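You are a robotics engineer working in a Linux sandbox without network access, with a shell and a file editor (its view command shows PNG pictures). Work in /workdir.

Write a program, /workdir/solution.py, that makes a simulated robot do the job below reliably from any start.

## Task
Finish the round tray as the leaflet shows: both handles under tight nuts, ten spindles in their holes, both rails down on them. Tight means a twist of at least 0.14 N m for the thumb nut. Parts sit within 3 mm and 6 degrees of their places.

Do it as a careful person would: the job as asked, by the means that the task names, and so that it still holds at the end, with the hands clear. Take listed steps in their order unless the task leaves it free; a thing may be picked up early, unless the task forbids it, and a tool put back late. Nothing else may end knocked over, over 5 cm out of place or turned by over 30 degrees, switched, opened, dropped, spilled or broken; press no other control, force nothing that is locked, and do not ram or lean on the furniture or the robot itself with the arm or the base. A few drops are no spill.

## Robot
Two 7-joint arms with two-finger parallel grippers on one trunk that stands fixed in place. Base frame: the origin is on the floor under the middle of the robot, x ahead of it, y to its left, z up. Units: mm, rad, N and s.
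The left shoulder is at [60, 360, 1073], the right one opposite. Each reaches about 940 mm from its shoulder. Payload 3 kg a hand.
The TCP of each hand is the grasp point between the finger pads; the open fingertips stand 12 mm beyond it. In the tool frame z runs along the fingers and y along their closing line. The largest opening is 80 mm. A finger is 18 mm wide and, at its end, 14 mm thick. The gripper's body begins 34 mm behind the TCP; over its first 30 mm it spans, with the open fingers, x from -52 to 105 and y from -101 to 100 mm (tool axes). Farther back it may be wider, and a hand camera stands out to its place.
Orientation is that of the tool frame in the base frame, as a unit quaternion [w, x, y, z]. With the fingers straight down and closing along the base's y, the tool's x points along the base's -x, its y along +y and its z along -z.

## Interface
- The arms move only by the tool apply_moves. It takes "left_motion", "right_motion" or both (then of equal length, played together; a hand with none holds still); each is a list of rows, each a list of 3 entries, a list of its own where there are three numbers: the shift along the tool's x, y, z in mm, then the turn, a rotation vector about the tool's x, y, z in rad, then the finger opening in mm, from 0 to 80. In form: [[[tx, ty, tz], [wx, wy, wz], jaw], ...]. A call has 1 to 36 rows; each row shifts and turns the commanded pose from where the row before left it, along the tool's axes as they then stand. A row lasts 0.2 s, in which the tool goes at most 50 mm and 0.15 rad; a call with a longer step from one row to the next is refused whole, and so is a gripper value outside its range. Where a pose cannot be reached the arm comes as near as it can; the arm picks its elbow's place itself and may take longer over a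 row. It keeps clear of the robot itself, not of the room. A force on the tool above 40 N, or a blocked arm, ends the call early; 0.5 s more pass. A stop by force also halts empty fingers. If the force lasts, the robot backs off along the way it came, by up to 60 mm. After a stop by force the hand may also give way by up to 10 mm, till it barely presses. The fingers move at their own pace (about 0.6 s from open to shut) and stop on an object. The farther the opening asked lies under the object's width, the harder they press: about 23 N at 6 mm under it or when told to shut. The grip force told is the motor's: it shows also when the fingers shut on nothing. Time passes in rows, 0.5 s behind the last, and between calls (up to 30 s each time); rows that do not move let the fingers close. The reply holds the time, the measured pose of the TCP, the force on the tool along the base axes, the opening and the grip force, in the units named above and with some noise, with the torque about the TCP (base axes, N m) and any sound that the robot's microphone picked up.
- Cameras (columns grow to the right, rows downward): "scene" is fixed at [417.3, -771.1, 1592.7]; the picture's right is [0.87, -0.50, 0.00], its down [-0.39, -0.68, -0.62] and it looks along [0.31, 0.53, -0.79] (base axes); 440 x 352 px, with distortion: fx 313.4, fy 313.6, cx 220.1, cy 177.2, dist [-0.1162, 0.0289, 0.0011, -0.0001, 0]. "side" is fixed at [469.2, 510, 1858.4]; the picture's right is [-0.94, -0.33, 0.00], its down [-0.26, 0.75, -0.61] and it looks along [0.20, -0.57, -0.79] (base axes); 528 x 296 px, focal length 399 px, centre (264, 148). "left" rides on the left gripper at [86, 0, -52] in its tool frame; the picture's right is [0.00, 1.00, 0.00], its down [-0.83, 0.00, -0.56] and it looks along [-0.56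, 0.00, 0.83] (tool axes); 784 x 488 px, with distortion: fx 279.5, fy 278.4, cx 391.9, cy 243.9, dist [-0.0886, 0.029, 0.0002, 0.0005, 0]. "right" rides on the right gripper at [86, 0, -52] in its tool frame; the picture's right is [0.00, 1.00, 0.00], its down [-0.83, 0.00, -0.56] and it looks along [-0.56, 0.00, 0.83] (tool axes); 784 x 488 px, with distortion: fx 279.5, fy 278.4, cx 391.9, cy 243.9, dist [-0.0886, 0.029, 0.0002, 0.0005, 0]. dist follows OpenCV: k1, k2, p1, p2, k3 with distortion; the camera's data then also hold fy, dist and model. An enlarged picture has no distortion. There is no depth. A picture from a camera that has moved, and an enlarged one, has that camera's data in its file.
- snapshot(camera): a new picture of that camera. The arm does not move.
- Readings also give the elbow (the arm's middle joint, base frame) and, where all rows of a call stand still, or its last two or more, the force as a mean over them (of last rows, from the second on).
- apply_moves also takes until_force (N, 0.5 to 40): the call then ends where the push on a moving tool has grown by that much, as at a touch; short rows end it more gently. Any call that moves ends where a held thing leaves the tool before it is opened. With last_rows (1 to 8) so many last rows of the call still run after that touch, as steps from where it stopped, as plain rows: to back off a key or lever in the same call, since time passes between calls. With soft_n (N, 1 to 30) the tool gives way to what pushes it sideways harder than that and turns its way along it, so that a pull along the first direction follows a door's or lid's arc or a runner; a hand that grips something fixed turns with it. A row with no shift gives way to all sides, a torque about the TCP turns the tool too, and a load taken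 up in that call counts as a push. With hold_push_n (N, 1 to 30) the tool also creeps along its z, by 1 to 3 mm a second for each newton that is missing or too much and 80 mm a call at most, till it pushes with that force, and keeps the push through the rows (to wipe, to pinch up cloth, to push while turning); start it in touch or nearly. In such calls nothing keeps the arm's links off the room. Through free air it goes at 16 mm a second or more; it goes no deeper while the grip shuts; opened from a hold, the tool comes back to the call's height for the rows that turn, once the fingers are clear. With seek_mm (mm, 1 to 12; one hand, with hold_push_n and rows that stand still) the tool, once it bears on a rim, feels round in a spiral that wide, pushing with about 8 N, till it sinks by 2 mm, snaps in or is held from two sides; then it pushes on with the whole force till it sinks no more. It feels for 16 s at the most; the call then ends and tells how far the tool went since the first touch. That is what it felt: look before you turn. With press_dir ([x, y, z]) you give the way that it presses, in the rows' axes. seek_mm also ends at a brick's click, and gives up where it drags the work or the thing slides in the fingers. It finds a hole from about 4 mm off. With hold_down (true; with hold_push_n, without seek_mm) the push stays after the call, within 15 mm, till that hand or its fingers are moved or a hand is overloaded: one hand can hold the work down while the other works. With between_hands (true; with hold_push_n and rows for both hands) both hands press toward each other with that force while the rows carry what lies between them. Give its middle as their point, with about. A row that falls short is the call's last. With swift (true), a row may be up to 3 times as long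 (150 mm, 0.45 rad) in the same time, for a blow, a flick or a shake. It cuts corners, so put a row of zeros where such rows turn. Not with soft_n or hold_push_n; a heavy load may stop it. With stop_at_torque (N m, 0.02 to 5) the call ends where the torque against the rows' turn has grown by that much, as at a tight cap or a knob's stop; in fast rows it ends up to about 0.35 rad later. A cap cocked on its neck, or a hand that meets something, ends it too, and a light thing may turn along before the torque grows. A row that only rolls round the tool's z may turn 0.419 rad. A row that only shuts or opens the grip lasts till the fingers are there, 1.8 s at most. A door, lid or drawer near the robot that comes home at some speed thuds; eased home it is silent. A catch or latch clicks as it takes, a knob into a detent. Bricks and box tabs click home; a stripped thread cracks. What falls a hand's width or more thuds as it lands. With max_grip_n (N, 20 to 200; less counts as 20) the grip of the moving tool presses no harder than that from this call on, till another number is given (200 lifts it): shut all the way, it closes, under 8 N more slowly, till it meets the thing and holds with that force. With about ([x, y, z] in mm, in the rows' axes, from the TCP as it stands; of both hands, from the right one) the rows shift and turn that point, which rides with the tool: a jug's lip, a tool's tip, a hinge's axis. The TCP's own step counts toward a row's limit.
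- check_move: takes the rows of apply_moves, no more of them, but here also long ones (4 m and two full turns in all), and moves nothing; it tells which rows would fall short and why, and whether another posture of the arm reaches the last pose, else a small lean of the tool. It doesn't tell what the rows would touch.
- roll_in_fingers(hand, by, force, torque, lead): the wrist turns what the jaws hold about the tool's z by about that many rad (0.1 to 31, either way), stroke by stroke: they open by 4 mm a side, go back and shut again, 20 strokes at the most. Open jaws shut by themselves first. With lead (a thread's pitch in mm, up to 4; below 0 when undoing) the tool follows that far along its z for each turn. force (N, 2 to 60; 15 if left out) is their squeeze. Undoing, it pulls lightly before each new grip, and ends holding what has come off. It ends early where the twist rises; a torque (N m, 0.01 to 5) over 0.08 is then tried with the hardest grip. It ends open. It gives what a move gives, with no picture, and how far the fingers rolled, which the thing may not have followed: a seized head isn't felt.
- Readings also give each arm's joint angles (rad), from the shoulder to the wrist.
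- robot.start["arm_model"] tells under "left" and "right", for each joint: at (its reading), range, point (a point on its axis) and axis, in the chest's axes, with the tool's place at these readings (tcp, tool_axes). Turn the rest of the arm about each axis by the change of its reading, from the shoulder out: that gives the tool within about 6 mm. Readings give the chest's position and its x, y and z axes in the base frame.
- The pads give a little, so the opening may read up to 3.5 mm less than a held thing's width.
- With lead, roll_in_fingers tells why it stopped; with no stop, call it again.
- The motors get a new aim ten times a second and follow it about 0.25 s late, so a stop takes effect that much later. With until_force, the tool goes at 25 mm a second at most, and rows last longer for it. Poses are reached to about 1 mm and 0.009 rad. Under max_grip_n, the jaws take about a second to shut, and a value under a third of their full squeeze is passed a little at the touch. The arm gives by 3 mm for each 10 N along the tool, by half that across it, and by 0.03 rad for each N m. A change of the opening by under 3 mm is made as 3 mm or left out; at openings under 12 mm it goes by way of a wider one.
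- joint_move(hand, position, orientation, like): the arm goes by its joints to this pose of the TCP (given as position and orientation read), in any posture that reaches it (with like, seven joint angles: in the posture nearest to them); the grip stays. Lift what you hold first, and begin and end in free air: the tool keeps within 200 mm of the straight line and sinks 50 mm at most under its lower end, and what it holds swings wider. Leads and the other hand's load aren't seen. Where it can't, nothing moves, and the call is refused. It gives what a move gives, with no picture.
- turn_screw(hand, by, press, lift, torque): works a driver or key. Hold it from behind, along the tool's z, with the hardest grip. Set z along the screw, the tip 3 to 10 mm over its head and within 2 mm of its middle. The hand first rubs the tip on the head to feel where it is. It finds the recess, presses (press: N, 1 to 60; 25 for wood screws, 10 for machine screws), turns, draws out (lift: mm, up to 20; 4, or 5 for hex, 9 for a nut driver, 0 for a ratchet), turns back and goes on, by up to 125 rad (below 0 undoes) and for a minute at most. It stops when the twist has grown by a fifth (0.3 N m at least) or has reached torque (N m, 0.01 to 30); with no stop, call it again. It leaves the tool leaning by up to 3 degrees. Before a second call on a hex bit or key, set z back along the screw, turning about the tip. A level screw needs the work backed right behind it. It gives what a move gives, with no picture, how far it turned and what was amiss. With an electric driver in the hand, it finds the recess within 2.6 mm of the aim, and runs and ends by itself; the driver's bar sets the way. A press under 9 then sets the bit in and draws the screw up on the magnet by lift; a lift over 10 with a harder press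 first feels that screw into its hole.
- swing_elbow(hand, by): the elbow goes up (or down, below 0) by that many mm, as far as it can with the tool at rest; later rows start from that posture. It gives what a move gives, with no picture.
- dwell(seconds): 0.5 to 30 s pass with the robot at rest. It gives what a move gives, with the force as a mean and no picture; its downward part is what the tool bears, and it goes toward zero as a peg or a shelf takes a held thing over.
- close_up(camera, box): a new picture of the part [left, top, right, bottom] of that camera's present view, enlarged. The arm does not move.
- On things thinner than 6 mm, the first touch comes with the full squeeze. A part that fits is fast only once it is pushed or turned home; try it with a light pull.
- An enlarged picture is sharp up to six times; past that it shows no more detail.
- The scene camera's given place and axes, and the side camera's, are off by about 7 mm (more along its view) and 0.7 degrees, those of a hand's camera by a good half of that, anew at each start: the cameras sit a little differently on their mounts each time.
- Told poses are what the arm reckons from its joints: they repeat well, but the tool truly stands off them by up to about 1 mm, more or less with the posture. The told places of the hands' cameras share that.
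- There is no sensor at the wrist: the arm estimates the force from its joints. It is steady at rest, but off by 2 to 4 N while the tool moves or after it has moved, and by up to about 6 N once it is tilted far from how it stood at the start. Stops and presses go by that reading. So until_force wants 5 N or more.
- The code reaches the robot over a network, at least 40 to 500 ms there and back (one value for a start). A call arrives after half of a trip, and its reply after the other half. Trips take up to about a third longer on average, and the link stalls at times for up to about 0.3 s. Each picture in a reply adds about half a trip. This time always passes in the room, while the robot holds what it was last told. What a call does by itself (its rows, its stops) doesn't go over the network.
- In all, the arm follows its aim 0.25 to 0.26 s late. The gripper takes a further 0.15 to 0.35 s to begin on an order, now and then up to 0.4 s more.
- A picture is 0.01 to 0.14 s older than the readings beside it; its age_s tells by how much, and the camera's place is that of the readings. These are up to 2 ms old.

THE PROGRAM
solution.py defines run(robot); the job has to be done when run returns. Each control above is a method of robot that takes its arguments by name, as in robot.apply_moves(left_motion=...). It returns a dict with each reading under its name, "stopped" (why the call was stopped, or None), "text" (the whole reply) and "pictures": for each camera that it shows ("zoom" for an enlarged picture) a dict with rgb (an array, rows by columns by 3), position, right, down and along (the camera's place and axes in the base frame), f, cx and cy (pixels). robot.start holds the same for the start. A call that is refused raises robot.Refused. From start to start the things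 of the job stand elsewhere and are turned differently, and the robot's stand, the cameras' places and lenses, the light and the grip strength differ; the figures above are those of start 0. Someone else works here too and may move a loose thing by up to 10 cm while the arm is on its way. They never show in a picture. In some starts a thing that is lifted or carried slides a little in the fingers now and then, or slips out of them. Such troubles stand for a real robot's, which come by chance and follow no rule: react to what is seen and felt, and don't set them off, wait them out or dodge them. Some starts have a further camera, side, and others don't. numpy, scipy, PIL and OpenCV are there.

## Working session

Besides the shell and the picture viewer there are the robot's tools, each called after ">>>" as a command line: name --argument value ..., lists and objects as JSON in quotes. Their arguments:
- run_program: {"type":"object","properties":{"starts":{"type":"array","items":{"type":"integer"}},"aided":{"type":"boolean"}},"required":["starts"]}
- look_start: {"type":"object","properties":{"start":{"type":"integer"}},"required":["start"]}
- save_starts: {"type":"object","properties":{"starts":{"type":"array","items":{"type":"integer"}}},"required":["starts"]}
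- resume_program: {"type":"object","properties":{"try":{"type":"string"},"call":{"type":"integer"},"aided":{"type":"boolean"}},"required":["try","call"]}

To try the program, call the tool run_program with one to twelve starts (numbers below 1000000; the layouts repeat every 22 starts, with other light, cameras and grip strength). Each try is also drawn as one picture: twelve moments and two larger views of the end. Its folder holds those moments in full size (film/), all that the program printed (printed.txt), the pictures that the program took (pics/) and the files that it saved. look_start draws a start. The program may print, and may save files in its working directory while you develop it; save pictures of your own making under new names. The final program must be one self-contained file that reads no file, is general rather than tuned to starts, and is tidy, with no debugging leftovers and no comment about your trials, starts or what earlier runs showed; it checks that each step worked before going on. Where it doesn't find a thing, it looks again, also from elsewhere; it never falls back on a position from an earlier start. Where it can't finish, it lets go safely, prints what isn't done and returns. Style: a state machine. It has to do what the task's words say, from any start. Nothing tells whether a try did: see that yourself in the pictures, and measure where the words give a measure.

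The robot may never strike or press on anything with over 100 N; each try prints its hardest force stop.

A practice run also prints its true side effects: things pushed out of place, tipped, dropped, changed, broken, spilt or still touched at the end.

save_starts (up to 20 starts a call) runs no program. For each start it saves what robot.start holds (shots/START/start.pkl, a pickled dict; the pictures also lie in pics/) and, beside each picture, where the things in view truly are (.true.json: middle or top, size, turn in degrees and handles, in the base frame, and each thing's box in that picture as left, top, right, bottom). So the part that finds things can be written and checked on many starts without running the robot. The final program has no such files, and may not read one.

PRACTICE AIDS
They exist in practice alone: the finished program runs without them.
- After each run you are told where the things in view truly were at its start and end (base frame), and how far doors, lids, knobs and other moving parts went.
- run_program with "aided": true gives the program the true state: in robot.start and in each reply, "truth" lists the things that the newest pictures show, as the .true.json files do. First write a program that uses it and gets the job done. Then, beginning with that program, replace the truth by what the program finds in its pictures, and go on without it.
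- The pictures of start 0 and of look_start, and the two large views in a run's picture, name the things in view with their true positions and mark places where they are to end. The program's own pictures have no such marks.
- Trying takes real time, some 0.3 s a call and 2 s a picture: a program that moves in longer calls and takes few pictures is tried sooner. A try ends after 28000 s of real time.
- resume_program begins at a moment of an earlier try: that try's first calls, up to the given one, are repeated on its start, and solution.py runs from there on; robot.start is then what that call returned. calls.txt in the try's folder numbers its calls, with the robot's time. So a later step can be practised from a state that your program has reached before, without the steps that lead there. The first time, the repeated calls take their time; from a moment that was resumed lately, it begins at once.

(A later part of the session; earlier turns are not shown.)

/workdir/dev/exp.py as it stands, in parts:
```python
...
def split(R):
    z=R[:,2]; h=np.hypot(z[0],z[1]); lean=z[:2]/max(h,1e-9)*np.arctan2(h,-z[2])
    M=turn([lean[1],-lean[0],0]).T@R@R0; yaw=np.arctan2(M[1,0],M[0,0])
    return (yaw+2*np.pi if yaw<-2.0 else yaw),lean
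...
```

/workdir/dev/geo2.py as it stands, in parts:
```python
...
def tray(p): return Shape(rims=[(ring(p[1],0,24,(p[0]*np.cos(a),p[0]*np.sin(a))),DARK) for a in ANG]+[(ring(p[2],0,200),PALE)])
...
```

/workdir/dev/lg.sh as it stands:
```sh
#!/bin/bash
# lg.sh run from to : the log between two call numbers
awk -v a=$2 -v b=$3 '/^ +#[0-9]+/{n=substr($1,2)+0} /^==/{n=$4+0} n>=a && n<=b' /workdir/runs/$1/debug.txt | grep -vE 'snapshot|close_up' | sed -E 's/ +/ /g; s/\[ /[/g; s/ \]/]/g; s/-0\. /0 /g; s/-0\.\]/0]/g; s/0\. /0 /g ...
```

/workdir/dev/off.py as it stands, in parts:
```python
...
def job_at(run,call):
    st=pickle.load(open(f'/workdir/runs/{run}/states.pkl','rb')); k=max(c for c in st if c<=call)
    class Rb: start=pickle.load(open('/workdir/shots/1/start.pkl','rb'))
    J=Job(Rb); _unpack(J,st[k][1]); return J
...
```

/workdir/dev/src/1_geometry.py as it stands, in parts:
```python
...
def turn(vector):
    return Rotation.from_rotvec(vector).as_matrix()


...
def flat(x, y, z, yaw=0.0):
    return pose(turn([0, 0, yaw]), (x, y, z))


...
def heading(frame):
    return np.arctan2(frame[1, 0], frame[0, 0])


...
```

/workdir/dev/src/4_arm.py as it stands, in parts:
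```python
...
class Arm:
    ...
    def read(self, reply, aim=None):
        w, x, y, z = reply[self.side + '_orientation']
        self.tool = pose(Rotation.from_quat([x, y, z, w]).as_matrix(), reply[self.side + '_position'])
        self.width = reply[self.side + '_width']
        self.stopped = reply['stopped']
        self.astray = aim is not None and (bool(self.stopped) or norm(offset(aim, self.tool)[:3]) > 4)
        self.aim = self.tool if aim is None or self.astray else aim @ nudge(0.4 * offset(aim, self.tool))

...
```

```bash
cd /workdir; ls runs | tr '\n' ' '; ls runs/020_start0; tail -30 runs/020_start0/printed.txt | cut -c1-200; tail -25 runs/020_start0/debug.txt 2>/dev/null| cut -c1-200; grep -lE 'left the tool|leaves|slipp|thud' runs/*/debug.txt runs/*/printed.txt
```

```text
003_start0 004_start0 005_start0 006_start0 007_start0 008_start0 009_start0 010_start0 011_start0 012_start0 013_start0 014_start0 015_start0 016_start0 017_start0 018_start0 019_start0 020_start0 021_start0 022_start1 022_start10 022_start11 022_start12 022_start2 022_start3 022_start4 022_start5 022_start6 022_start7 022_start8 022_start9 023_start0 024_start0 024_start1 025_start0 025_start2 026_start0 027_start0 028_start0 029_start0 029_start2 029_start3 029_start4 029_start5 029_start6 030_start5 031_start5 032_start0 calls.txt
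film
film.png
log_right.pkl
ov_00.png
ov_01.png
ov_02.png
ov_03.png
ov_04.png
ov_05.png
ov_06.png
ov_07.png
ov_08.png
ov_09.png
pics
printed.txt
solution.py
   truth [([709.0, -256.0, 747.0], -92.0, 0)]
r go [ 813.8 -350.8  800.1]  -> [ 813.8 -350.8  800.1] yaw 3.15 f [-0.5 -0.7  2.8] t [ 0.12 -0.21  0.09] w 25.9 0.2  [] 342.0
   stands [-0.  0. 17.  0.  0.  0.] 0.0
r go [ 813.8 -350.8  845.1]  -> [ 813.3 -350.8  844. ] yaw 3.15 f [-0.5 -1.   0.6] t [ 0.19 -0.11  0.04] w 25.9 0.1  [] 343.9
r go [762. 109. 815.]  -> [762.3 108.9 814.7] yaw 3.73 f [0.3 0.1 2.7] t [ 0.03 -0.1  -0.04] w 29.0 0.1  [] 347.4
   fit [762.51 109.79 757.99   0.     0.     0.  ] 1.00
r go [762.51 109.79 769.99]  -> [762.1 110.  770. ] yaw 3.73 f [ 1.3 -0.9  2.8] t [ 0.11 -0.05  0.06] w 29.0 0.0  [] 349.7
r go [762.3 109.9 770. ]  -> [762.2 109.9 770. ] yaw 3.73 f [ 1.4 -0.9  2.8] t [ 0.11 -0.05  0.06] w 15.1 22.9  [] 351.3
r go [762.2 109.9 784. ]  -> [762.7 109.6 783.8] yaw 3.73 f [0.1 0.6 2.2] t [-0.06 -0.22 -0.08] w 15.1 23.3  [] 353.1
r go [762.7 109.6 833.8]  -> [763.2 109.3 833.4] yaw 3.73 f [-0.1 -1.   2. ] t [ 0.19 -0.08  0.03] w 15.1 23.0  [] 354.4
r go [ 821.71 -167.34  833.54]  -> [ 820.6 -167.3  833.6] yaw 3.39 f [0.2 0.  2.5] t [-0.02 -0.06  0.07] w 15.1 22.7  [] 356.8
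r go [ 821.71 -167.34  803.54]  -> [ 821.4 -167.2  803.9] yaw 3.39 f [ 0.5 -1.2  2.3] t [ 0.17 -0.18  0.12] w 15.1 22.6  [] 358.1
   fit [ -3.84   0.22  11.5  164.4   50.06  28.83] 0.94
   fit [ 709.39 -255.71  759.24    0.     -0.     -1.81] 0.65
tip-hole [ 0.09 -0.03  4.54] axis [-0. -0.  1.]
r go [ 821.31 -167.17  800.86]  -> [ 821.4 -167.1  800.2] yaw 3.39 f [-0.3 -1.2  3.7] t [ 0.1  -0.21  0.16] w 15.1 22.5  [] 360.4
r go [ 821.31 -167.17  797.36] {'until_force': 7} -> [ 821.5 -167.5  797.8] yaw 3.39 f [-1.4 -0.3  2.3] t [ 0.04 -0.3   0.11] w 15.1 22.8  [] 362.2
   tip [ 0.19 -0.33 -1.56]
r go [ 821.31 -167.17  794.36] {'until_force': 7} -> [ 821.6 -167.4  794.4] yaw 3.39 f [-1.   0.   3.2] t [-0.03 -0.16  0.  ] w 15.1 23.5  [] 363.9
   tip [ 0.29 -0.23 -4.96]
r go [ 821.31 -167.17  791.36] {'until_force': 7} -> [ 821.5 -167.3  790.9] yaw 3.39 f [-1.  -1.5  2.8] t [ 0.09 -0.24  0.04] w 15.1 23.2  [] 365.7
   tip [ 0.19 -0.13 -8.46]
r go [ 821.31 -167.17  789.36] {'until_force': 7} -> [ 821.5 -167.3  789.9] yaw 3.39 f [-0.6 -0.6  2. ] t [ 0.01 -0.21  0.01] w 15.1 23.8  [] 367.1
   tip [ 0.19 -0.13 -9.46]
r go [ 821.31 -167.17  787.86] {'until_force': 7} -> [ 821.6 -167.4  789. ] yaw 3.39 f [ 0.  -0.1  5.3] t [-0.05 -0.15  0.01] w 15.1 23.2  [] 368.4
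   tip [  0.29  -0.23 -10.36]
   truth [([709.0, -256.0, 747.0], -92.0, 0)]
r go [ 821.46 -167.29  788.43]  -> [ 821.6 -167.6  788. ] yaw 3.39 f [-0.6  0.4  2.3] t [-0.09 -0.24 -0.06] w 26.3 0.0  [] 370.5
   stands [ 0.03  0.06 17.8   0.03  0.26 -0.  ] 0.9339622641509434
r go [ 821.6 -167.6  833. ]  -> [ 820.9 -168.3  832.5] yaw 3.39 f [ 0.2 -1.7  2.5] t [ 0.26 -0.21  0.18] w 26.3 0.1  [] 372.5
runs/025_start2/debug.txt
```

```bash
cd /workdir; for r in 028_start0 029_start0 029_start2 029_start3 029_start4 029_start5 029_start6; do echo $r; grep -E 'STOP' runs/$r/debug.txt | sed -E 's/.*STOP //; s/[0-9.]+/N/g' | cut -c1-110 | sort | uniq -c; done 2>/dev/null | head -60; python3 - <<'E'
import re
for r in ('029_start3',):
    L=[l.split() for l in open(f'/workdir/runs/{r}/debug.txt') if l.startswith('==')]
    T={}
    for a,b in zip(L,L[1:]): T.setdefault(a[1],[]).append(int(b[4][1:])-int(a[4][1:]))
    for k,v in T.items(): print(k,len(v),sum(v))
E
```

```text
028_start0
029_start0
      9 stopped in row N (right hand): the force on the tool changed by as much as was asked; the commanded pose now l
      4 the twist at the wrist rose to the torque asked for ['fingers rolled: N', 'strokes: N', 'stopped: the twist at
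029_start2
      7 stopped in row N (right hand): the force on the tool changed by as much as was asked; the commanded pose now l
      4 the twist at the wrist rose to the torque asked for ['fingers rolled: N', 'strokes: N', 'stopped: the twist at
029_start3
      6 stopped in row N (right hand): the force on the tool changed by as much as was asked; the commanded pose now l
      4 the twist at the wrist rose to the torque asked for ['fingers rolled: N', 'strokes: N', 'stopped: the twist at
029_start4
      2 stopped in row N (right hand): the force on the tool changed by as much as was asked; the commanded pose now l
      4 the twist at the wrist rose to the torque asked for ['fingers rolled: N', 'strokes: N', 'stopped: the twist at
029_start5
      4 the twist at the wrist rose to the torque asked for ['fingers rolled: N', 'strokes: N', 'stopped: the twist at
029_start6
      2 stopped in row N (right hand): the force on the tool changed by as much as was asked; the commanded pose now l
      1 the twist at the wrist rose to the torque asked for ['fingers rolled: N', 'strokes: N', 'stopped: the twist at
PARK_LEFT 1 2
FIND_TRAY 1 5
CALIBRATE 1 25
SEARCH 4 103
CHOOSE 32 0
PICK 19 349
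PLACE 18 392
CHECK 18 55
RUN_DOWN 8 424
TIGHTEN 4 194
SLIDE_TRAY 2 83
SLIDE_HOLDER 2 59
INSPECT 1 18
```

```bash
cd /workdir; grep -B12 -A12 -E 'left the tool|leaves|slipp|thud' runs/025_start2/debug.txt | grep -vE 'snapshot|close_up' | cut -c1-220 | head -50; grep -n -B22 -A3 'stands.* 0.0$' runs/020_start0/printed.txt | cut -c1-170 | head -60
```

```text
  #148 t323 apply n30 [ 631.6 -144.9  785.3] y0.73 [ 0. -0.] f [-1.5  1.4  0.2] w 26.8 q6 0.54  
  #149 t324 apply n1 [ 632.2 -144.1  784.4] y0.72 [-0.    0.01] f [0.5 1.1 0.2] w 26.8 q6 0.54  
  #150 t333 apply n30 [ 631.2 -144.2  784.2] y0.74 [0. 0.] f [-0.8  1.6 -0.1] w 26.8 q6 0.53  
  #151 t334 apply n1 [ 631.5 -143.8  783.8] y0.73 [0. 0.] f [0.4 1.6 0.6] w 26.8 q6 0.53  
  #152 t344 apply n30 [ 631.6 -144.3  784.1] y0.73 [-0. -0.] f [-0.1  0.9  0.2] w 26.8 q6 0.55  
  #153 t344 apply n1 [ 631.6 -144.6  783.2] y0.72 [-0.  0.] f [ 0.  -0.3  0.2] w 26.8 q6 0.54  
  #154 t354 apply n30 [ 632.1 -144.2  783.2] y0.73 [-0.   -0.01] f [-2.6  1.5  0.9] w 26.8 q6 0.55  
  #155 t355 apply n1 [ 631.5 -144.6  782.3] y0.72 [-0.   -0.01] f [-1.4  1.3  0.7] w 26.8 q6 0.55  
  #156 t365 apply n30 [ 631.4 -145.   782.3] y0.73 [0. 0.] f [-1.3  1.3  0.8] w 26.8 q6 0.53  
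  #157 t366 apply n1 [ 631.4 -144.7  781.7] y0.72 [0. 0.] f [-1.1  1.3  0.5] w 26.8 q6 0.53  
  #158 t375 apply n30 [ 632.1 -144.6  782.2] y0.74 [-0.  0.] f [-1.9  0.5  0.8] w 26.6 q6 0.54  
  #159 t376 apply n1 [ 630.5 -144.4  781.7] y0.72 [0. 0.] f [-0.4  0.9  0.5] w 26.6 q6 0.53  
  #160 t384 apply n30 [ 631.5 -144.5  781.2] y-0.45 [0.   0.01] f [-1.8  3.3  0.9] w 0.0 q6 0.55 STOP stopped in row 25 (right hand): the held thing left the tool; the commanded pose is now the measured one 
  #161 t386 apply n2 [ 631.4 -144.3  781.1] y-0.46 [0. 0.] f [-2.   2.9  0.8] w 31.0 q6 0.55  
  #162 t387 apply n4 [ 631.3 -144.2  803.1] y-0.46 [0. 0.] f [-2.3  1.4  1.7] w 31.0 q6 0.58  
  #163 t390 apply n13 [ 631.6 -144.2  822.8] y0.73 [0. 0.] f [-1.9  1.1  1.5] w 31.0 q6 0.61  
     fit tray v1 r3.0 0.16 [ 683.8 -267.   759.8] d [0.7 2.2 0.  0.  0.  0.4]
       marks 0.10
== CHOOSE call 164 t390 cpu37 near left nut try2
== TIGHTEN call 164 t390 cpu37 near left nut try2
  #165 t392 apply n4 [ 631.6 -144.1  822.8] y0.73 [0. 0.] f [-1.8  1.   1.5] w 31.0 q6 0.61  
     fit tray v1 r3.0 0.18 [ 685.  -266.6  760.4] d [ 1.8  2.6  0.6  0.  -0.   0.5]
       marks 0.16
--
== CHOOSE call 216 t498 cpu41 near left nut try5
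== TIGHTEN call 216 t498 cpu41 near left nut try5
  #217 t501 apply n12 [ 695.7 -133.3  866.7] y-0.27 [-0.01  0.  ] f [-1.2  1.3  0.3] w 30.6 q6 0.81  
  #218 t504 apply n8 [ 695.7 -134.1  822.1] y-0.27 [-0.01  0.  ] f [-1.8  0.5  0.3] w 30.6 q6 0.74  
     fit tray v1 r3.0 0.93 [ 618.7 -244.8  760.6] d [ 0.1 -0.1  0.8 -0.   0.   0.1]
       marks 0.68
     fit nut v2 r4.0 0.98 [ 695.7 -133.3  764.6] d [ 0.1  0.5  0.2 -0.   0.  -0. ]
  #221 t507 apply n9 [ 695.3 -134.   781.9] y-0.27 [0. 0.] f [-1.4  0.4  1.2] w 26.6 q6 0.67  
  #222 t517 apply n30 [ 694.7 -132.6  784.1] y-0.27 [ 0.01 -0.  ] f [-5.2  2.4  8.8] w 26.8 q6 0.67  
  #223 t518 apply n1 [ 694.6 -132.6  784. ] y-0.27 [0.   0.01] f [-4.1  3.6  8.5] w 26.8 q6 0.67  
  #224 t521 apply n30 [ 696.6 -131.8  783.1] y-1.73 [0.   0.01] f [-1.6  1.6  2.4] w 0.0 q6 0.70 STOP stopped in row 5 (right hand): the held thing left the tool; the commanded pose is now the measured one 
  #225 t522 apply n2 [ 696.4 -131.6  783.6] y-1.73 [0.   0.01] f [-2.8  2.7  1.7] w 30.8 q6 0.70  
  #226 t524 apply n4 [ 696.7 -131.6  805.5] y-1.73 [0.   0.01] f [-0.7  1.2  0.9] w 31.0 q6 0.73  
  #227 t527 apply n15 [ 696.3 -134.1  822.2] y-0.26 [ 0. -0.] f [-0.9  1.5  0.9] w 31.0 q6 0.73  
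     fit tray v1 r3.0 0.19 [ 620.5 -246.7  760.4] d [ 1.8 -1.9  0.7 -0.  -0.  -0.3]
       marks 0.16
== CHOOSE call 228 t527 cpu42 near left nut try6
== LEAVE call 228 t527 cpu42 near left nut try6
  #229 t529 apply n3 [ 695.9 -134.1  867.2] y-0.26 [ 0. -0.] f [-1.6  2.3  0.9] w 31.0 q6 0.81  
  #230 t532 apply n15 [ 499.4 -359.7 1022.9] y0.00 [-0. -0.] f [0.4 0.5 1.5] w 31.0 q6 0.92  
79-   truth [([709.0, -256.0, 747.0], -92.0, 0)]
80-r go [ 844.35 -210.86  788.35]  -> [ 844.3 -211.   787.7] yaw 3.33 f [0.4 0.2 3.6] t [0.1  0.03 0.08] w 26.3 0.2  [] 319.0
81-   stands [ 0.02 -0.14 17.83  0.04  0.34 -0.  ] 0.9285714285714286
82-r go [ 844.3 -211.   832.7]  -> [ 844.5 -211.4  832.6] yaw 3.33 f [ 0.2 -0.7  2.7] t [ 0.2  -0.02 -0.08] w 26.3 0.1  [] 320.9
83-r go [820. -19. 815.]  -> [818.7 -18.5 814.5] yaw 3.57 f [0.  0.4 1.6] t [-0.04 -0.18 -0.04] w 26.3 0.1  [] 323.0
84-   fit [820.59 -18.91 757.99   0.     0.     0.  ] 1.00
85-r go [820.59 -18.91 769.99]  -> [820.6 -19.7 770.4] yaw 3.57 f [ 0.5 -1.   1.1] t [ 0.09 -0.17  0.08] w 26.3 0.2  [] 325.3
86-r go [820.59 -19.3  770.19]  -> [820.5 -19.7 770.4] yaw 3.57 f [ 0.5 -0.9  1.2] t [ 0.05 -0.16  0.08] w 14.9 23.1  [] 326.9
87-r go [820.5 -19.7 784.4]  -> [820.2 -19.3 784.4] yaw 3.57 f [-0.7  0.2  2.1] t [-0.04 -0.3  -0.16] w 14.9 23.2  [] 328.6
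88-r go [820.2 -19.3 834.4]  -> [819.5 -19.4 833.7] yaw 3.57 f [-0.1 -0.7  2. ] t [ 0.01 -0.15  0.03] w 14.9 23.0  [] 330.0
89-r go [ 816.17 -350.8   833.48]  -> [ 815.1 -350.1  833.4] yaw 3.15 f [0.3 0.  3. ] t [ 0.16 -0.02 -0.01] w 14.9 23.0  [] 332.6
90-r go [ 816.17 -350.8   803.48]  -> [ 816.  -351.6  802.8] yaw 3.15 f [0.  0.  2.7] t [ 0.11 -0.14  0.07] w 14.9 23.0  [] 333.9
91-   fit [ -3.59   0.23  12.24 171.15  37.08  25.09] 0.84
92-   fit [ 709.36 -255.81  759.54    0.     -0.     -1.78] 0.57
93-tip-hole [ 2.77 -0.49  2.61] axis [-0.07 -0.01  1.  ]
94-r go [ 813.23 -351.11  801.69]  -> [ 812.6 -351.   801.4] yaw 3.15 f [-0.7  0.   2.3] t [ 0.1  -0.23  0.08] w 14.9 22.9  [] 336.4
95-r go [ 813.23 -351.11  798.19] {'until_force': 7} -> [ 813.  -351.1  800.4] yaw 3.15 f [-0.8 -0.4  5.9] t [ 0.1  -0.11  0.1 ] w 14.9 22.4  [] 338.1
96-   tip [-0.23  0.01  0.21]
97-r go [ 813.23 -351.11  795.19] {'until_force': 7} -> [ 813.8 -350.8  800.1] yaw 3.15 f [-0.7 -0.7  3. ] t [ 0.11 -0.2   0.08] w 14.9 23.0 stopped in row 6 (right hand)
98-   tip [ 0.57  0.31 -0.09]
99-   truth [([709.0, -256.0, 747.0], -92.0, 0)]
100-r go [ 813.8 -350.8  800.1]  -> [ 813.8 -350.8  800.1] yaw 3.15 f [-0.5 -0.7  2.8] t [ 0.12 -0.21  0.09] w 25.9 0.2  [] 342.0
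101:   stands [-0.  0. 17.  0.  0.  0.] 0.0
102-r go [ 813.8 -350.8  845.1]  -> [ 813.3 -350.8  844. ] yaw 3.15 f [-0.5 -1.   0.6] t [ 0.19 -0.11  0.04] w 25.9 0.1  [] 343.9
103-r go [762. 109. 815.]  -> [762.3 108.9 814.7] yaw 3.73 f [0.3 0.1 2.7] t [ 0.03 -0.1  -0.04] w 29.0 0.1  [] 347.4
104-   fit [762.51 109.79 757.99   0.     0.     0.  ] 1.00
```

```bash
cd /workdir; cat > /tmp/s1.py <<'E'
exec(open('/workdir/dev/off.py').read())
for run in ['028_start0','029_start0','029_start2','029_start3','029_start4','029_start5','029_start6']:
    if not os.path.exists(f'runs/{run}/states.pkl'): continue
    L=open(f'runs/{run}/debug.txt').read().split('== ')
    for blk in L:
        m=re.match(r'PLACE call (\d+) .*cpu\d+ (.*) try',blk)
        if not m or 'nut' not in m[2] and 'spindle' not in m[2]: continue
        J=job_at(run,int(m[1])); T=J.tray.copy(); out=[]; tool=None
        for l in blk.split('\n'):
            a=re.match(r'\s+#\d+ t\d+ apply n\d+ \[(.*?)\] y(\S+)',l)
            if a: tool=np.array(a[1].split(),float); yaw=float(a[2])
            a=re.match(r'\s+fit (\S+)-held v2 r2.0 (\S+) \[(.*?)\]',l)
            if a: held=np.array(a[3].split(),float); 
            a=re.match(r'\s+fit tray v1 r(\S+) (\S+) \[(.*?)\] d \[(.*?)\]',l)
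            if a and float(a[2])>0.7:
                T2=flat(*np.array(a[3].split(),float),heading(T)+np.radians(float(a[4].split()[5])))
                if a[1]=='2.0':
                    e=held-(T2@J.seat.place)[:3,3]; et=turn([0,0,-yaw])@e
                    if e[2]<J.seat.kind.entry+5: out.append(f"{'ok' if e[2]<2.5 else 'X'}({et[0]:.1f},{et[1]:.1f},{et[2]:.1f})")
                T=T2
        print(run[-1],m[2][:16].ljust(16),'y%.1f'%yaw,' '.join(out))
E
python3 /tmp/s1.py
```

```text
0 near left nut    y0.3 ok(1.0,0.3,-1.0)
0 near right nut   y0.3 X(0.2,-0.6,3.8) ok(1.1,0.7,-1.2)
0 far left nut     y2.9 X(0.6,-0.3,6.0) ok(-0.6,-0.0,0.8)
0 far right nut    y2.9 X(0.6,-0.4,5.8) ok(-1.1,0.3,0.6)
0 far spindle 1    y1.5 ok(-0.0,0.5,0.5)
0 far spindle 2    y1.5 ok(-0.2,-0.1,0.3)
0 far spindle 3    y1.5 ok(0.2,0.2,0.3)
0 far spindle 4    y1.8 ok(0.5,-0.1,0.6)
0 far spindle 5    y1.8 ok(0.3,-0.4,0.4)
0 near spindle 1   y1.9 ok(0.0,-0.0,0.2)
0 near spindle 2   y1.9 ok(-0.1,0.0,0.6)
0 near spindle 3   y1.6 ok(-0.2,-0.0,1.0)
0 near spindle 3   y1.6 
2 near left nut    y0.2 X(0.0,-0.2,3.7) X(1.4,0.1,4.8) X(2.2,0.1,4.9) ok(-0.8,0.1,-0.1)
2 near right nut   y0.2 ok(-0.6,0.2,0.5)
2 far left nut     y2.9 X(-0.9,-0.5,5.0) ok(-0.5,-0.1,0.5)
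2 far right nut    y2.9 ok(-0.7,0.3,0.5)
2 far spindle 1    y1.6 ok(-0.3,0.1,0.8) ok(-0.2,-0.3,1.6) ok(-0.2,-0.2,1.5) X(-0.4,0.3,10.1)
3 near left nut    y0.2 ok(0.2,0.3,-0.2)
3 near right nut   y0.2 ok(0.2,0.1,-0.2)
3 far left nut     y2.9 X(0.2,-0.1,5.4) ok(-0.3,-0.2,0.3)
3 far right nut    y2.9 X(0.2,-0.1,5.8) X(0.1,-0.2,5.7) X(1.0,-0.2,5.8) ok(-1.2,0.2,0.6)
3 far spindle 1    y1.5 ok(0.1,-0.3,0.7)
3 far spindle 2    y1.5 ok(0.2,0.3,0.0)
3 far spindle 3    y1.5 ok(0.7,0.1,0.7)
3 far spindle 4    y1.8 ok(-0.1,-0.5,0.0)
3 far spindle 5    y1.8 ok(-0.3,-0.0,0.9)
3 near spindle 1   y1.8 ok(-0.3,-0.1,0.6)
3 near spindle 2   y1.8 ok(-0.3,-0.0,0.6)
3 near spindle 3   y1.8 ok(0.7,-0.4,0.7)
3 near spindle 4   y1.5 ok(-0.1,0.1,0.8)
3 near spindle 5   y1.5 ok(0.0,0.1,0.9)
4 near left nut    y0.2 ok(0.3,0.3,-0.2)
4 near right nut   y0.2 ok(0.4,0.4,-0.7)
4 far left nut     y2.8 ok(-1.4,0.2,0.7)
4 far right nut    y2.8 ok(-0.3,-0.1,-0.1)
4 far spindle 1    y1.4 ok(-0.0,0.1,0.9) X(0.4,-0.5,10.0) ok(0.1,-0.1,0.7) ok(-0.0,-0.3,1.7)
5 near left nut    y0.2 ok(-0.4,-0.3,1.3)
5 near right nut   y0.3 ok(0.1,0.3,0.2)
5 far left nut     y2.8 ok(0.3,-0.3,-0.2)
5 far right nut    y2.8 ok(0.3,0.3,0.6)
5 far spindle 1    y1.5 ok(-0.2,-0.2,0.7) ok(-0.4,-0.3,0.5) ok(-0.2,-0.4,2.3) ok(-0.8,-0.3,2.2)
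6 near left nut    y0.2 X(-0.3,-0.3,4.9) X(-0.3,0.1,4.8) ok(0.8,0.5,-0.2)
6 near right nut   y0.2 
```

```bash
cd /workdir; cat runs/029_start3/printed.txt; dev/lg.sh 029_start3 861 871 120 | grep -E 'fit|marks' | awk '{printf "%s %s %s d%s,%s,%s | ", $2,$4,$5,$10,$11,$12}'; echo; dev/lg.sh 029_start0 781 797 140 | grep -E 'fit|marks'; dev/lg.sh 029_start3 689 701 140;  dev/lg.sh 029_start3 640 657 140
```

```text
The tray is finished.
tray r3.0 0.90 d[0.1,-0.2,0.2 | 0.87   d,, | rail r4.0 0.98 d[0,0.3,-0.2 | tray r3.0 0.95 d[-0.2,0.2,0 | 0.96   d,, | handle r4.0 0.98 d[0.3,-0.1,0.2 | handle r4.0 0.99 d[0.1,0.7,0.4 | nut r4.0 0.91 d[-0.2,0,-0.6 | nut r4.0 1.00 d[0.1,-0.1,-0.3 | nut r4.0 0.94 d[-0.2,0.2,-0.7 | nut r4.0 0.84 d[0.1,0,-0.9 | spindle r4.0 0.95 d[-0.1,-0.2,0.4 | spindle r4.0 0.98 d[-0.1,0,0.5 | spindle r4.0 0.95 d[-0.1,0.2,0.3 | spindle r4.0 1.00 d[0.5,-0.1,0.2 | spindle r4.0 0.97 d[0.5,0.1,0.3 | rail r4.0 0.98 d[-0.2,0.1,-0.1 | spindle r4.0 1.00 d[0,-0.2,0.5 | spindle r4.0 1.00 d[0.1,-0.2,0.6 | spindle r4.0 0.95 d[0.1,0.2,0.5 | spindle r4.0 0.98 d[0,-0.1,0.4 | spindle r4.0 0.96 d[-0.2,-0.3,0.5 | rail r4.0 0.93 d[-0.2,0.3,0.1 | 
 fit tray v4 r7.0 0.87 [733.5 -260.8 759.1] d [0.2 0.4 0.1 0 0 0.1]
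 marks 0.84
 fit tray v4 r3.0 0.87 [733.5 -260.8 759.1] d [0 0 0.1 0 0 0]
 marks 0.84
 fit spindle v4 r4.0 0.18 [590.9 -269.1 774.7] d [0.2 -0.6 -1.4 0 -0.1 0]
 fit spindle v4 r2.0 0.17 [590.4 -268.3 775.8] d [-0.3 0.2 -0.3 0.6 -0.3 0]
 fit spindle v4 r7.0 0.16 [591.1 -269.2 775.1] d [0.4 -0.8 -1. -0.2 -0.2 0]
 #689 t1385 n5 [649.5 100.2 785.1] y2.09 [0 0] f [-1.4 0.6 2.] w 15.2 g29 
== PLACE call 689 t1385 cpu74 near spindle 1 try1
 #690 t1387 n5 [648.9 100.3 866.3] y2.09 [0 0] f [-0.6 1.2 1.2] w 15.2 g29 
 #691 t1390 n12 [657.3 -161.5 865.7] y1.75 [0 0] f [-2.3 0.8 2.6] w 15.2 g29 
 fit spindle-held v1 r2.0 0.82 [657.3 -161.8 854.5] d [0.2 -0.4 -0.1 -0.1 0 0]
 fit spindle-held v1 r3.5 0.91 [657.2 -161.2 854.] d [0.1 0.2 -0.6 -1.6 -0.4 0]
 fit spindle-held v1 r3.5 0.93 [657.1 -160.8 853.8] d [0 0.6 2.2 -2. -0.5 0]
 fit spindle-held v1 r3.5 0.85 [657. -160.3 852.4] d [-0.1 1.1 3.8 -0.3 -0.3 0]
 fit spindle-held v1 r3.5 0.22 [657.3 -161.7 844.7] d [0.2 -0.3 0.1 0.1 -0.2 0]
 fit tray v1 r4.0 0.95 [758.3 -262. 759.9] d [0.3 -0.1 0.1 0 0 0]
 marks 0.92
 #693 t1394 n14 [657.8 -162.3 810.7] y1.75 [0 0.03] f [-0.3 0 1.4] w 15.2 g29 
 fit spindle-held v2 r2.0 0.96 [657. -160.9 798.9] d [-0.2 0.5 0.1 0.7 0.2 0]
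 fit tray v1 r2.0 0.98 [758. -261.9 759.9] d [-0.2 0.1 0.2 0 0 0]
 marks 1.00
 #696 t1397 n5 [656.6 -162.5 801.2] y1.76 [0 0.02] f [-0.8 0.1 1.7] w 15.2 g29 
 #697 t1400 n13 [656.8 -162.3 789.2] y1.76 [0 0.02] f [-1.6 0.6 1.3] w 15.2 g29 
 fit spindle-held v2 r2.0 0.65 [656.5 -161.7 777.6] d [0.1 -0.5 0.1 -0.1 0 0]
 fit spindle-held v2 r3.5 0.65 [656.7 -162.3 778.] d [0.2 -1.2 0.5 1. 0.3 0]
 fit spindle-held v2 r3.5 0.65 [656.6 -162.2 777.9] d [0.2 -1.1 3.4 0.7 0.3 0]
 fit spindle-held v2 r3.5 0.60 [656.6 -161.8 777.] d [0.1 -0.7 5.5 2.6 0.4 0]
 fit spindle-held v2 r3.5 0.45 [656.7 -163. 766.1] d [0.2 -1.9 -1.4 -3.4 -0.7 0]
 fit tray v1 r2.0 0.98 [758.1 -261.9 760] d [0.1 0 0.2 0 0 0]
 marks 1.00
 #700 t1402 n2 [656.8 -162.3 789.2] y1.76 [0 0.02] f [-1.5 0.6 1.5] w 15.2 g29 
 #701 t1404 n2 [656.8 -162.3 789.2] y1.76 [0 0.02] f [-1.5 0.5 1.5] w 28.1 
== CHECK call 701 t1404 cpu76 near spindle 1 try1
 #640 t1291 n5 [796.4 -478.6 759.5] y3.01 [0 0] f [-2.2 0.6 0.1] w 20.1 g30 
== PLACE call 640 t1291 cpu67 far rail try1
 #641 t1293 n6 [796.9 -479.3 867.] y3.01 [0 0] f [-1.9 0.8 -0.4] w 20.1 g29 
 #642 t1297 n16 [818.4 -293.3 868.4] y1.35 [0 0] f [-1.8 -0.1 0.6] w 20.1 g29 
 fit rail-held v1 r2.0 0.92 [821.7 -269. 852.9] d [0.4 -0.6 0 0.2 0 -0.2]
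 fit tray v1 r4.0 0.94 [677.4 -262.9 760.1] d [-0.4 0.1 0.3 0 0 0.2]
 marks 0.92
 #644 t1301 n11 [817.3 -292.6 832.7] y1.36 [0 0] f [-1.5 -0.3 0.5] w 20.1 g29 
 fit rail-held v1 r2.0 0.95 [820.6 -268.6 817.] d [0 0 -0.1 0 0.1 -0.1]
 fit tray v1 r2.0 0.96 [677.5 -262.9 760] d [0 0 0.2 0 0 0]
 marks 0.95
 #646 t1303 n5 [817.7 -292.4 822.9] y1.37 [0 -0.01] f [-2. -0.1 1.8] w 20.1 g29 
 #647 t1304 n3 [817.7 -292.4 822.9] y1.37 [0 -0.01] f [-2.1 -0.1 2.] w 20.1 g29 
 #648 t1306 n3 [817.7 -292.5 823.] y1.37 [0 -0.01] f [-2. -0.2 2.] w 20.1 g29 
 #649 t1307 n3 [816. -292.1 822.7] y1.36 [0.01 0] f [-2.1 0.1 1.] w 20.1 g28 
 #650 t1310 n13 [816.6 -291.9 816.1] y1.37 [0 0] f [-2.3 0.3 2.2] w 20.1 g29 STOP row 11 : the force on the tool changed by as much as was a
 fit rail-held v1 r2.0 0.49 [819.6 -267.8 800.2] d [-0.2 -0.3 -0.7 -1.3 0.4 -0.7]
 fit rail-held v1 r3.5 0.95 [819.8 -268.1 799.3] d [0 -0.6 -1.6 -3.2 1.7 -0.6]
 fit rail-held v1 r3.5 0.95 [819.8 -268.1 799.3] d [0 -0.6 1.4 -3.2 1.7 -0.6]
 fit rail-held v1 r3.5 0.47 [820.2 -267.9 797.1] d [0.4 -0.4 2.3 0.2 -0.4 -0.8]
 fit rail-held v1 r3.5 0.43 [819.3 -267.6 794.8] d [-0.5 -0.1 4. 2.8 0.8 -1.4]
 fit tray v1 r2.0 0.94 [677.4 -262.8 760.3] d [-0.1 0.2 0.5 0 0 0]
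 marks 0.93
 #652 t1312 n2 [816.9 -292.6 819.5] y1.37 [0 0] f [-1.2 0.3 1.8] w 20.1 g29 
 #653 t1313 n3 [817. -292.7 822.9] y1.37 [0.03 0.05] f [-1.1 0.7 1.2] w 20.1 g29 
 #654 t1316 n13 [817. -292.7 810.8] y1.37 [0.03 0.05] f [-1.2 -0.2 0.4] w 20.1 g29 
 fit rail-held v1 r2.0 0.94 [820.2 -267.9 795.2] d [0 0 -0.1 0 0.1 0]
 fit tray v1 r2.0 0.80 [677.1 -262.8 760.5] d [-0.3 -0.1 0.7 0 0 0.1]
 marks 0.94
 #656 t1318 n2 [817. -292.7 810.8] y1.37 [0.03 0.05] f [-1.1 -0.2 0.3] w 20.1 g30 
 #657 t1320 n2 [817. -292.7 810.8] y1.37 [0.03 0.05] f [-1.2 -0.3 0.6] w 31.9 
== CHECK call 657 t1320 cpu69 far rail try1
```

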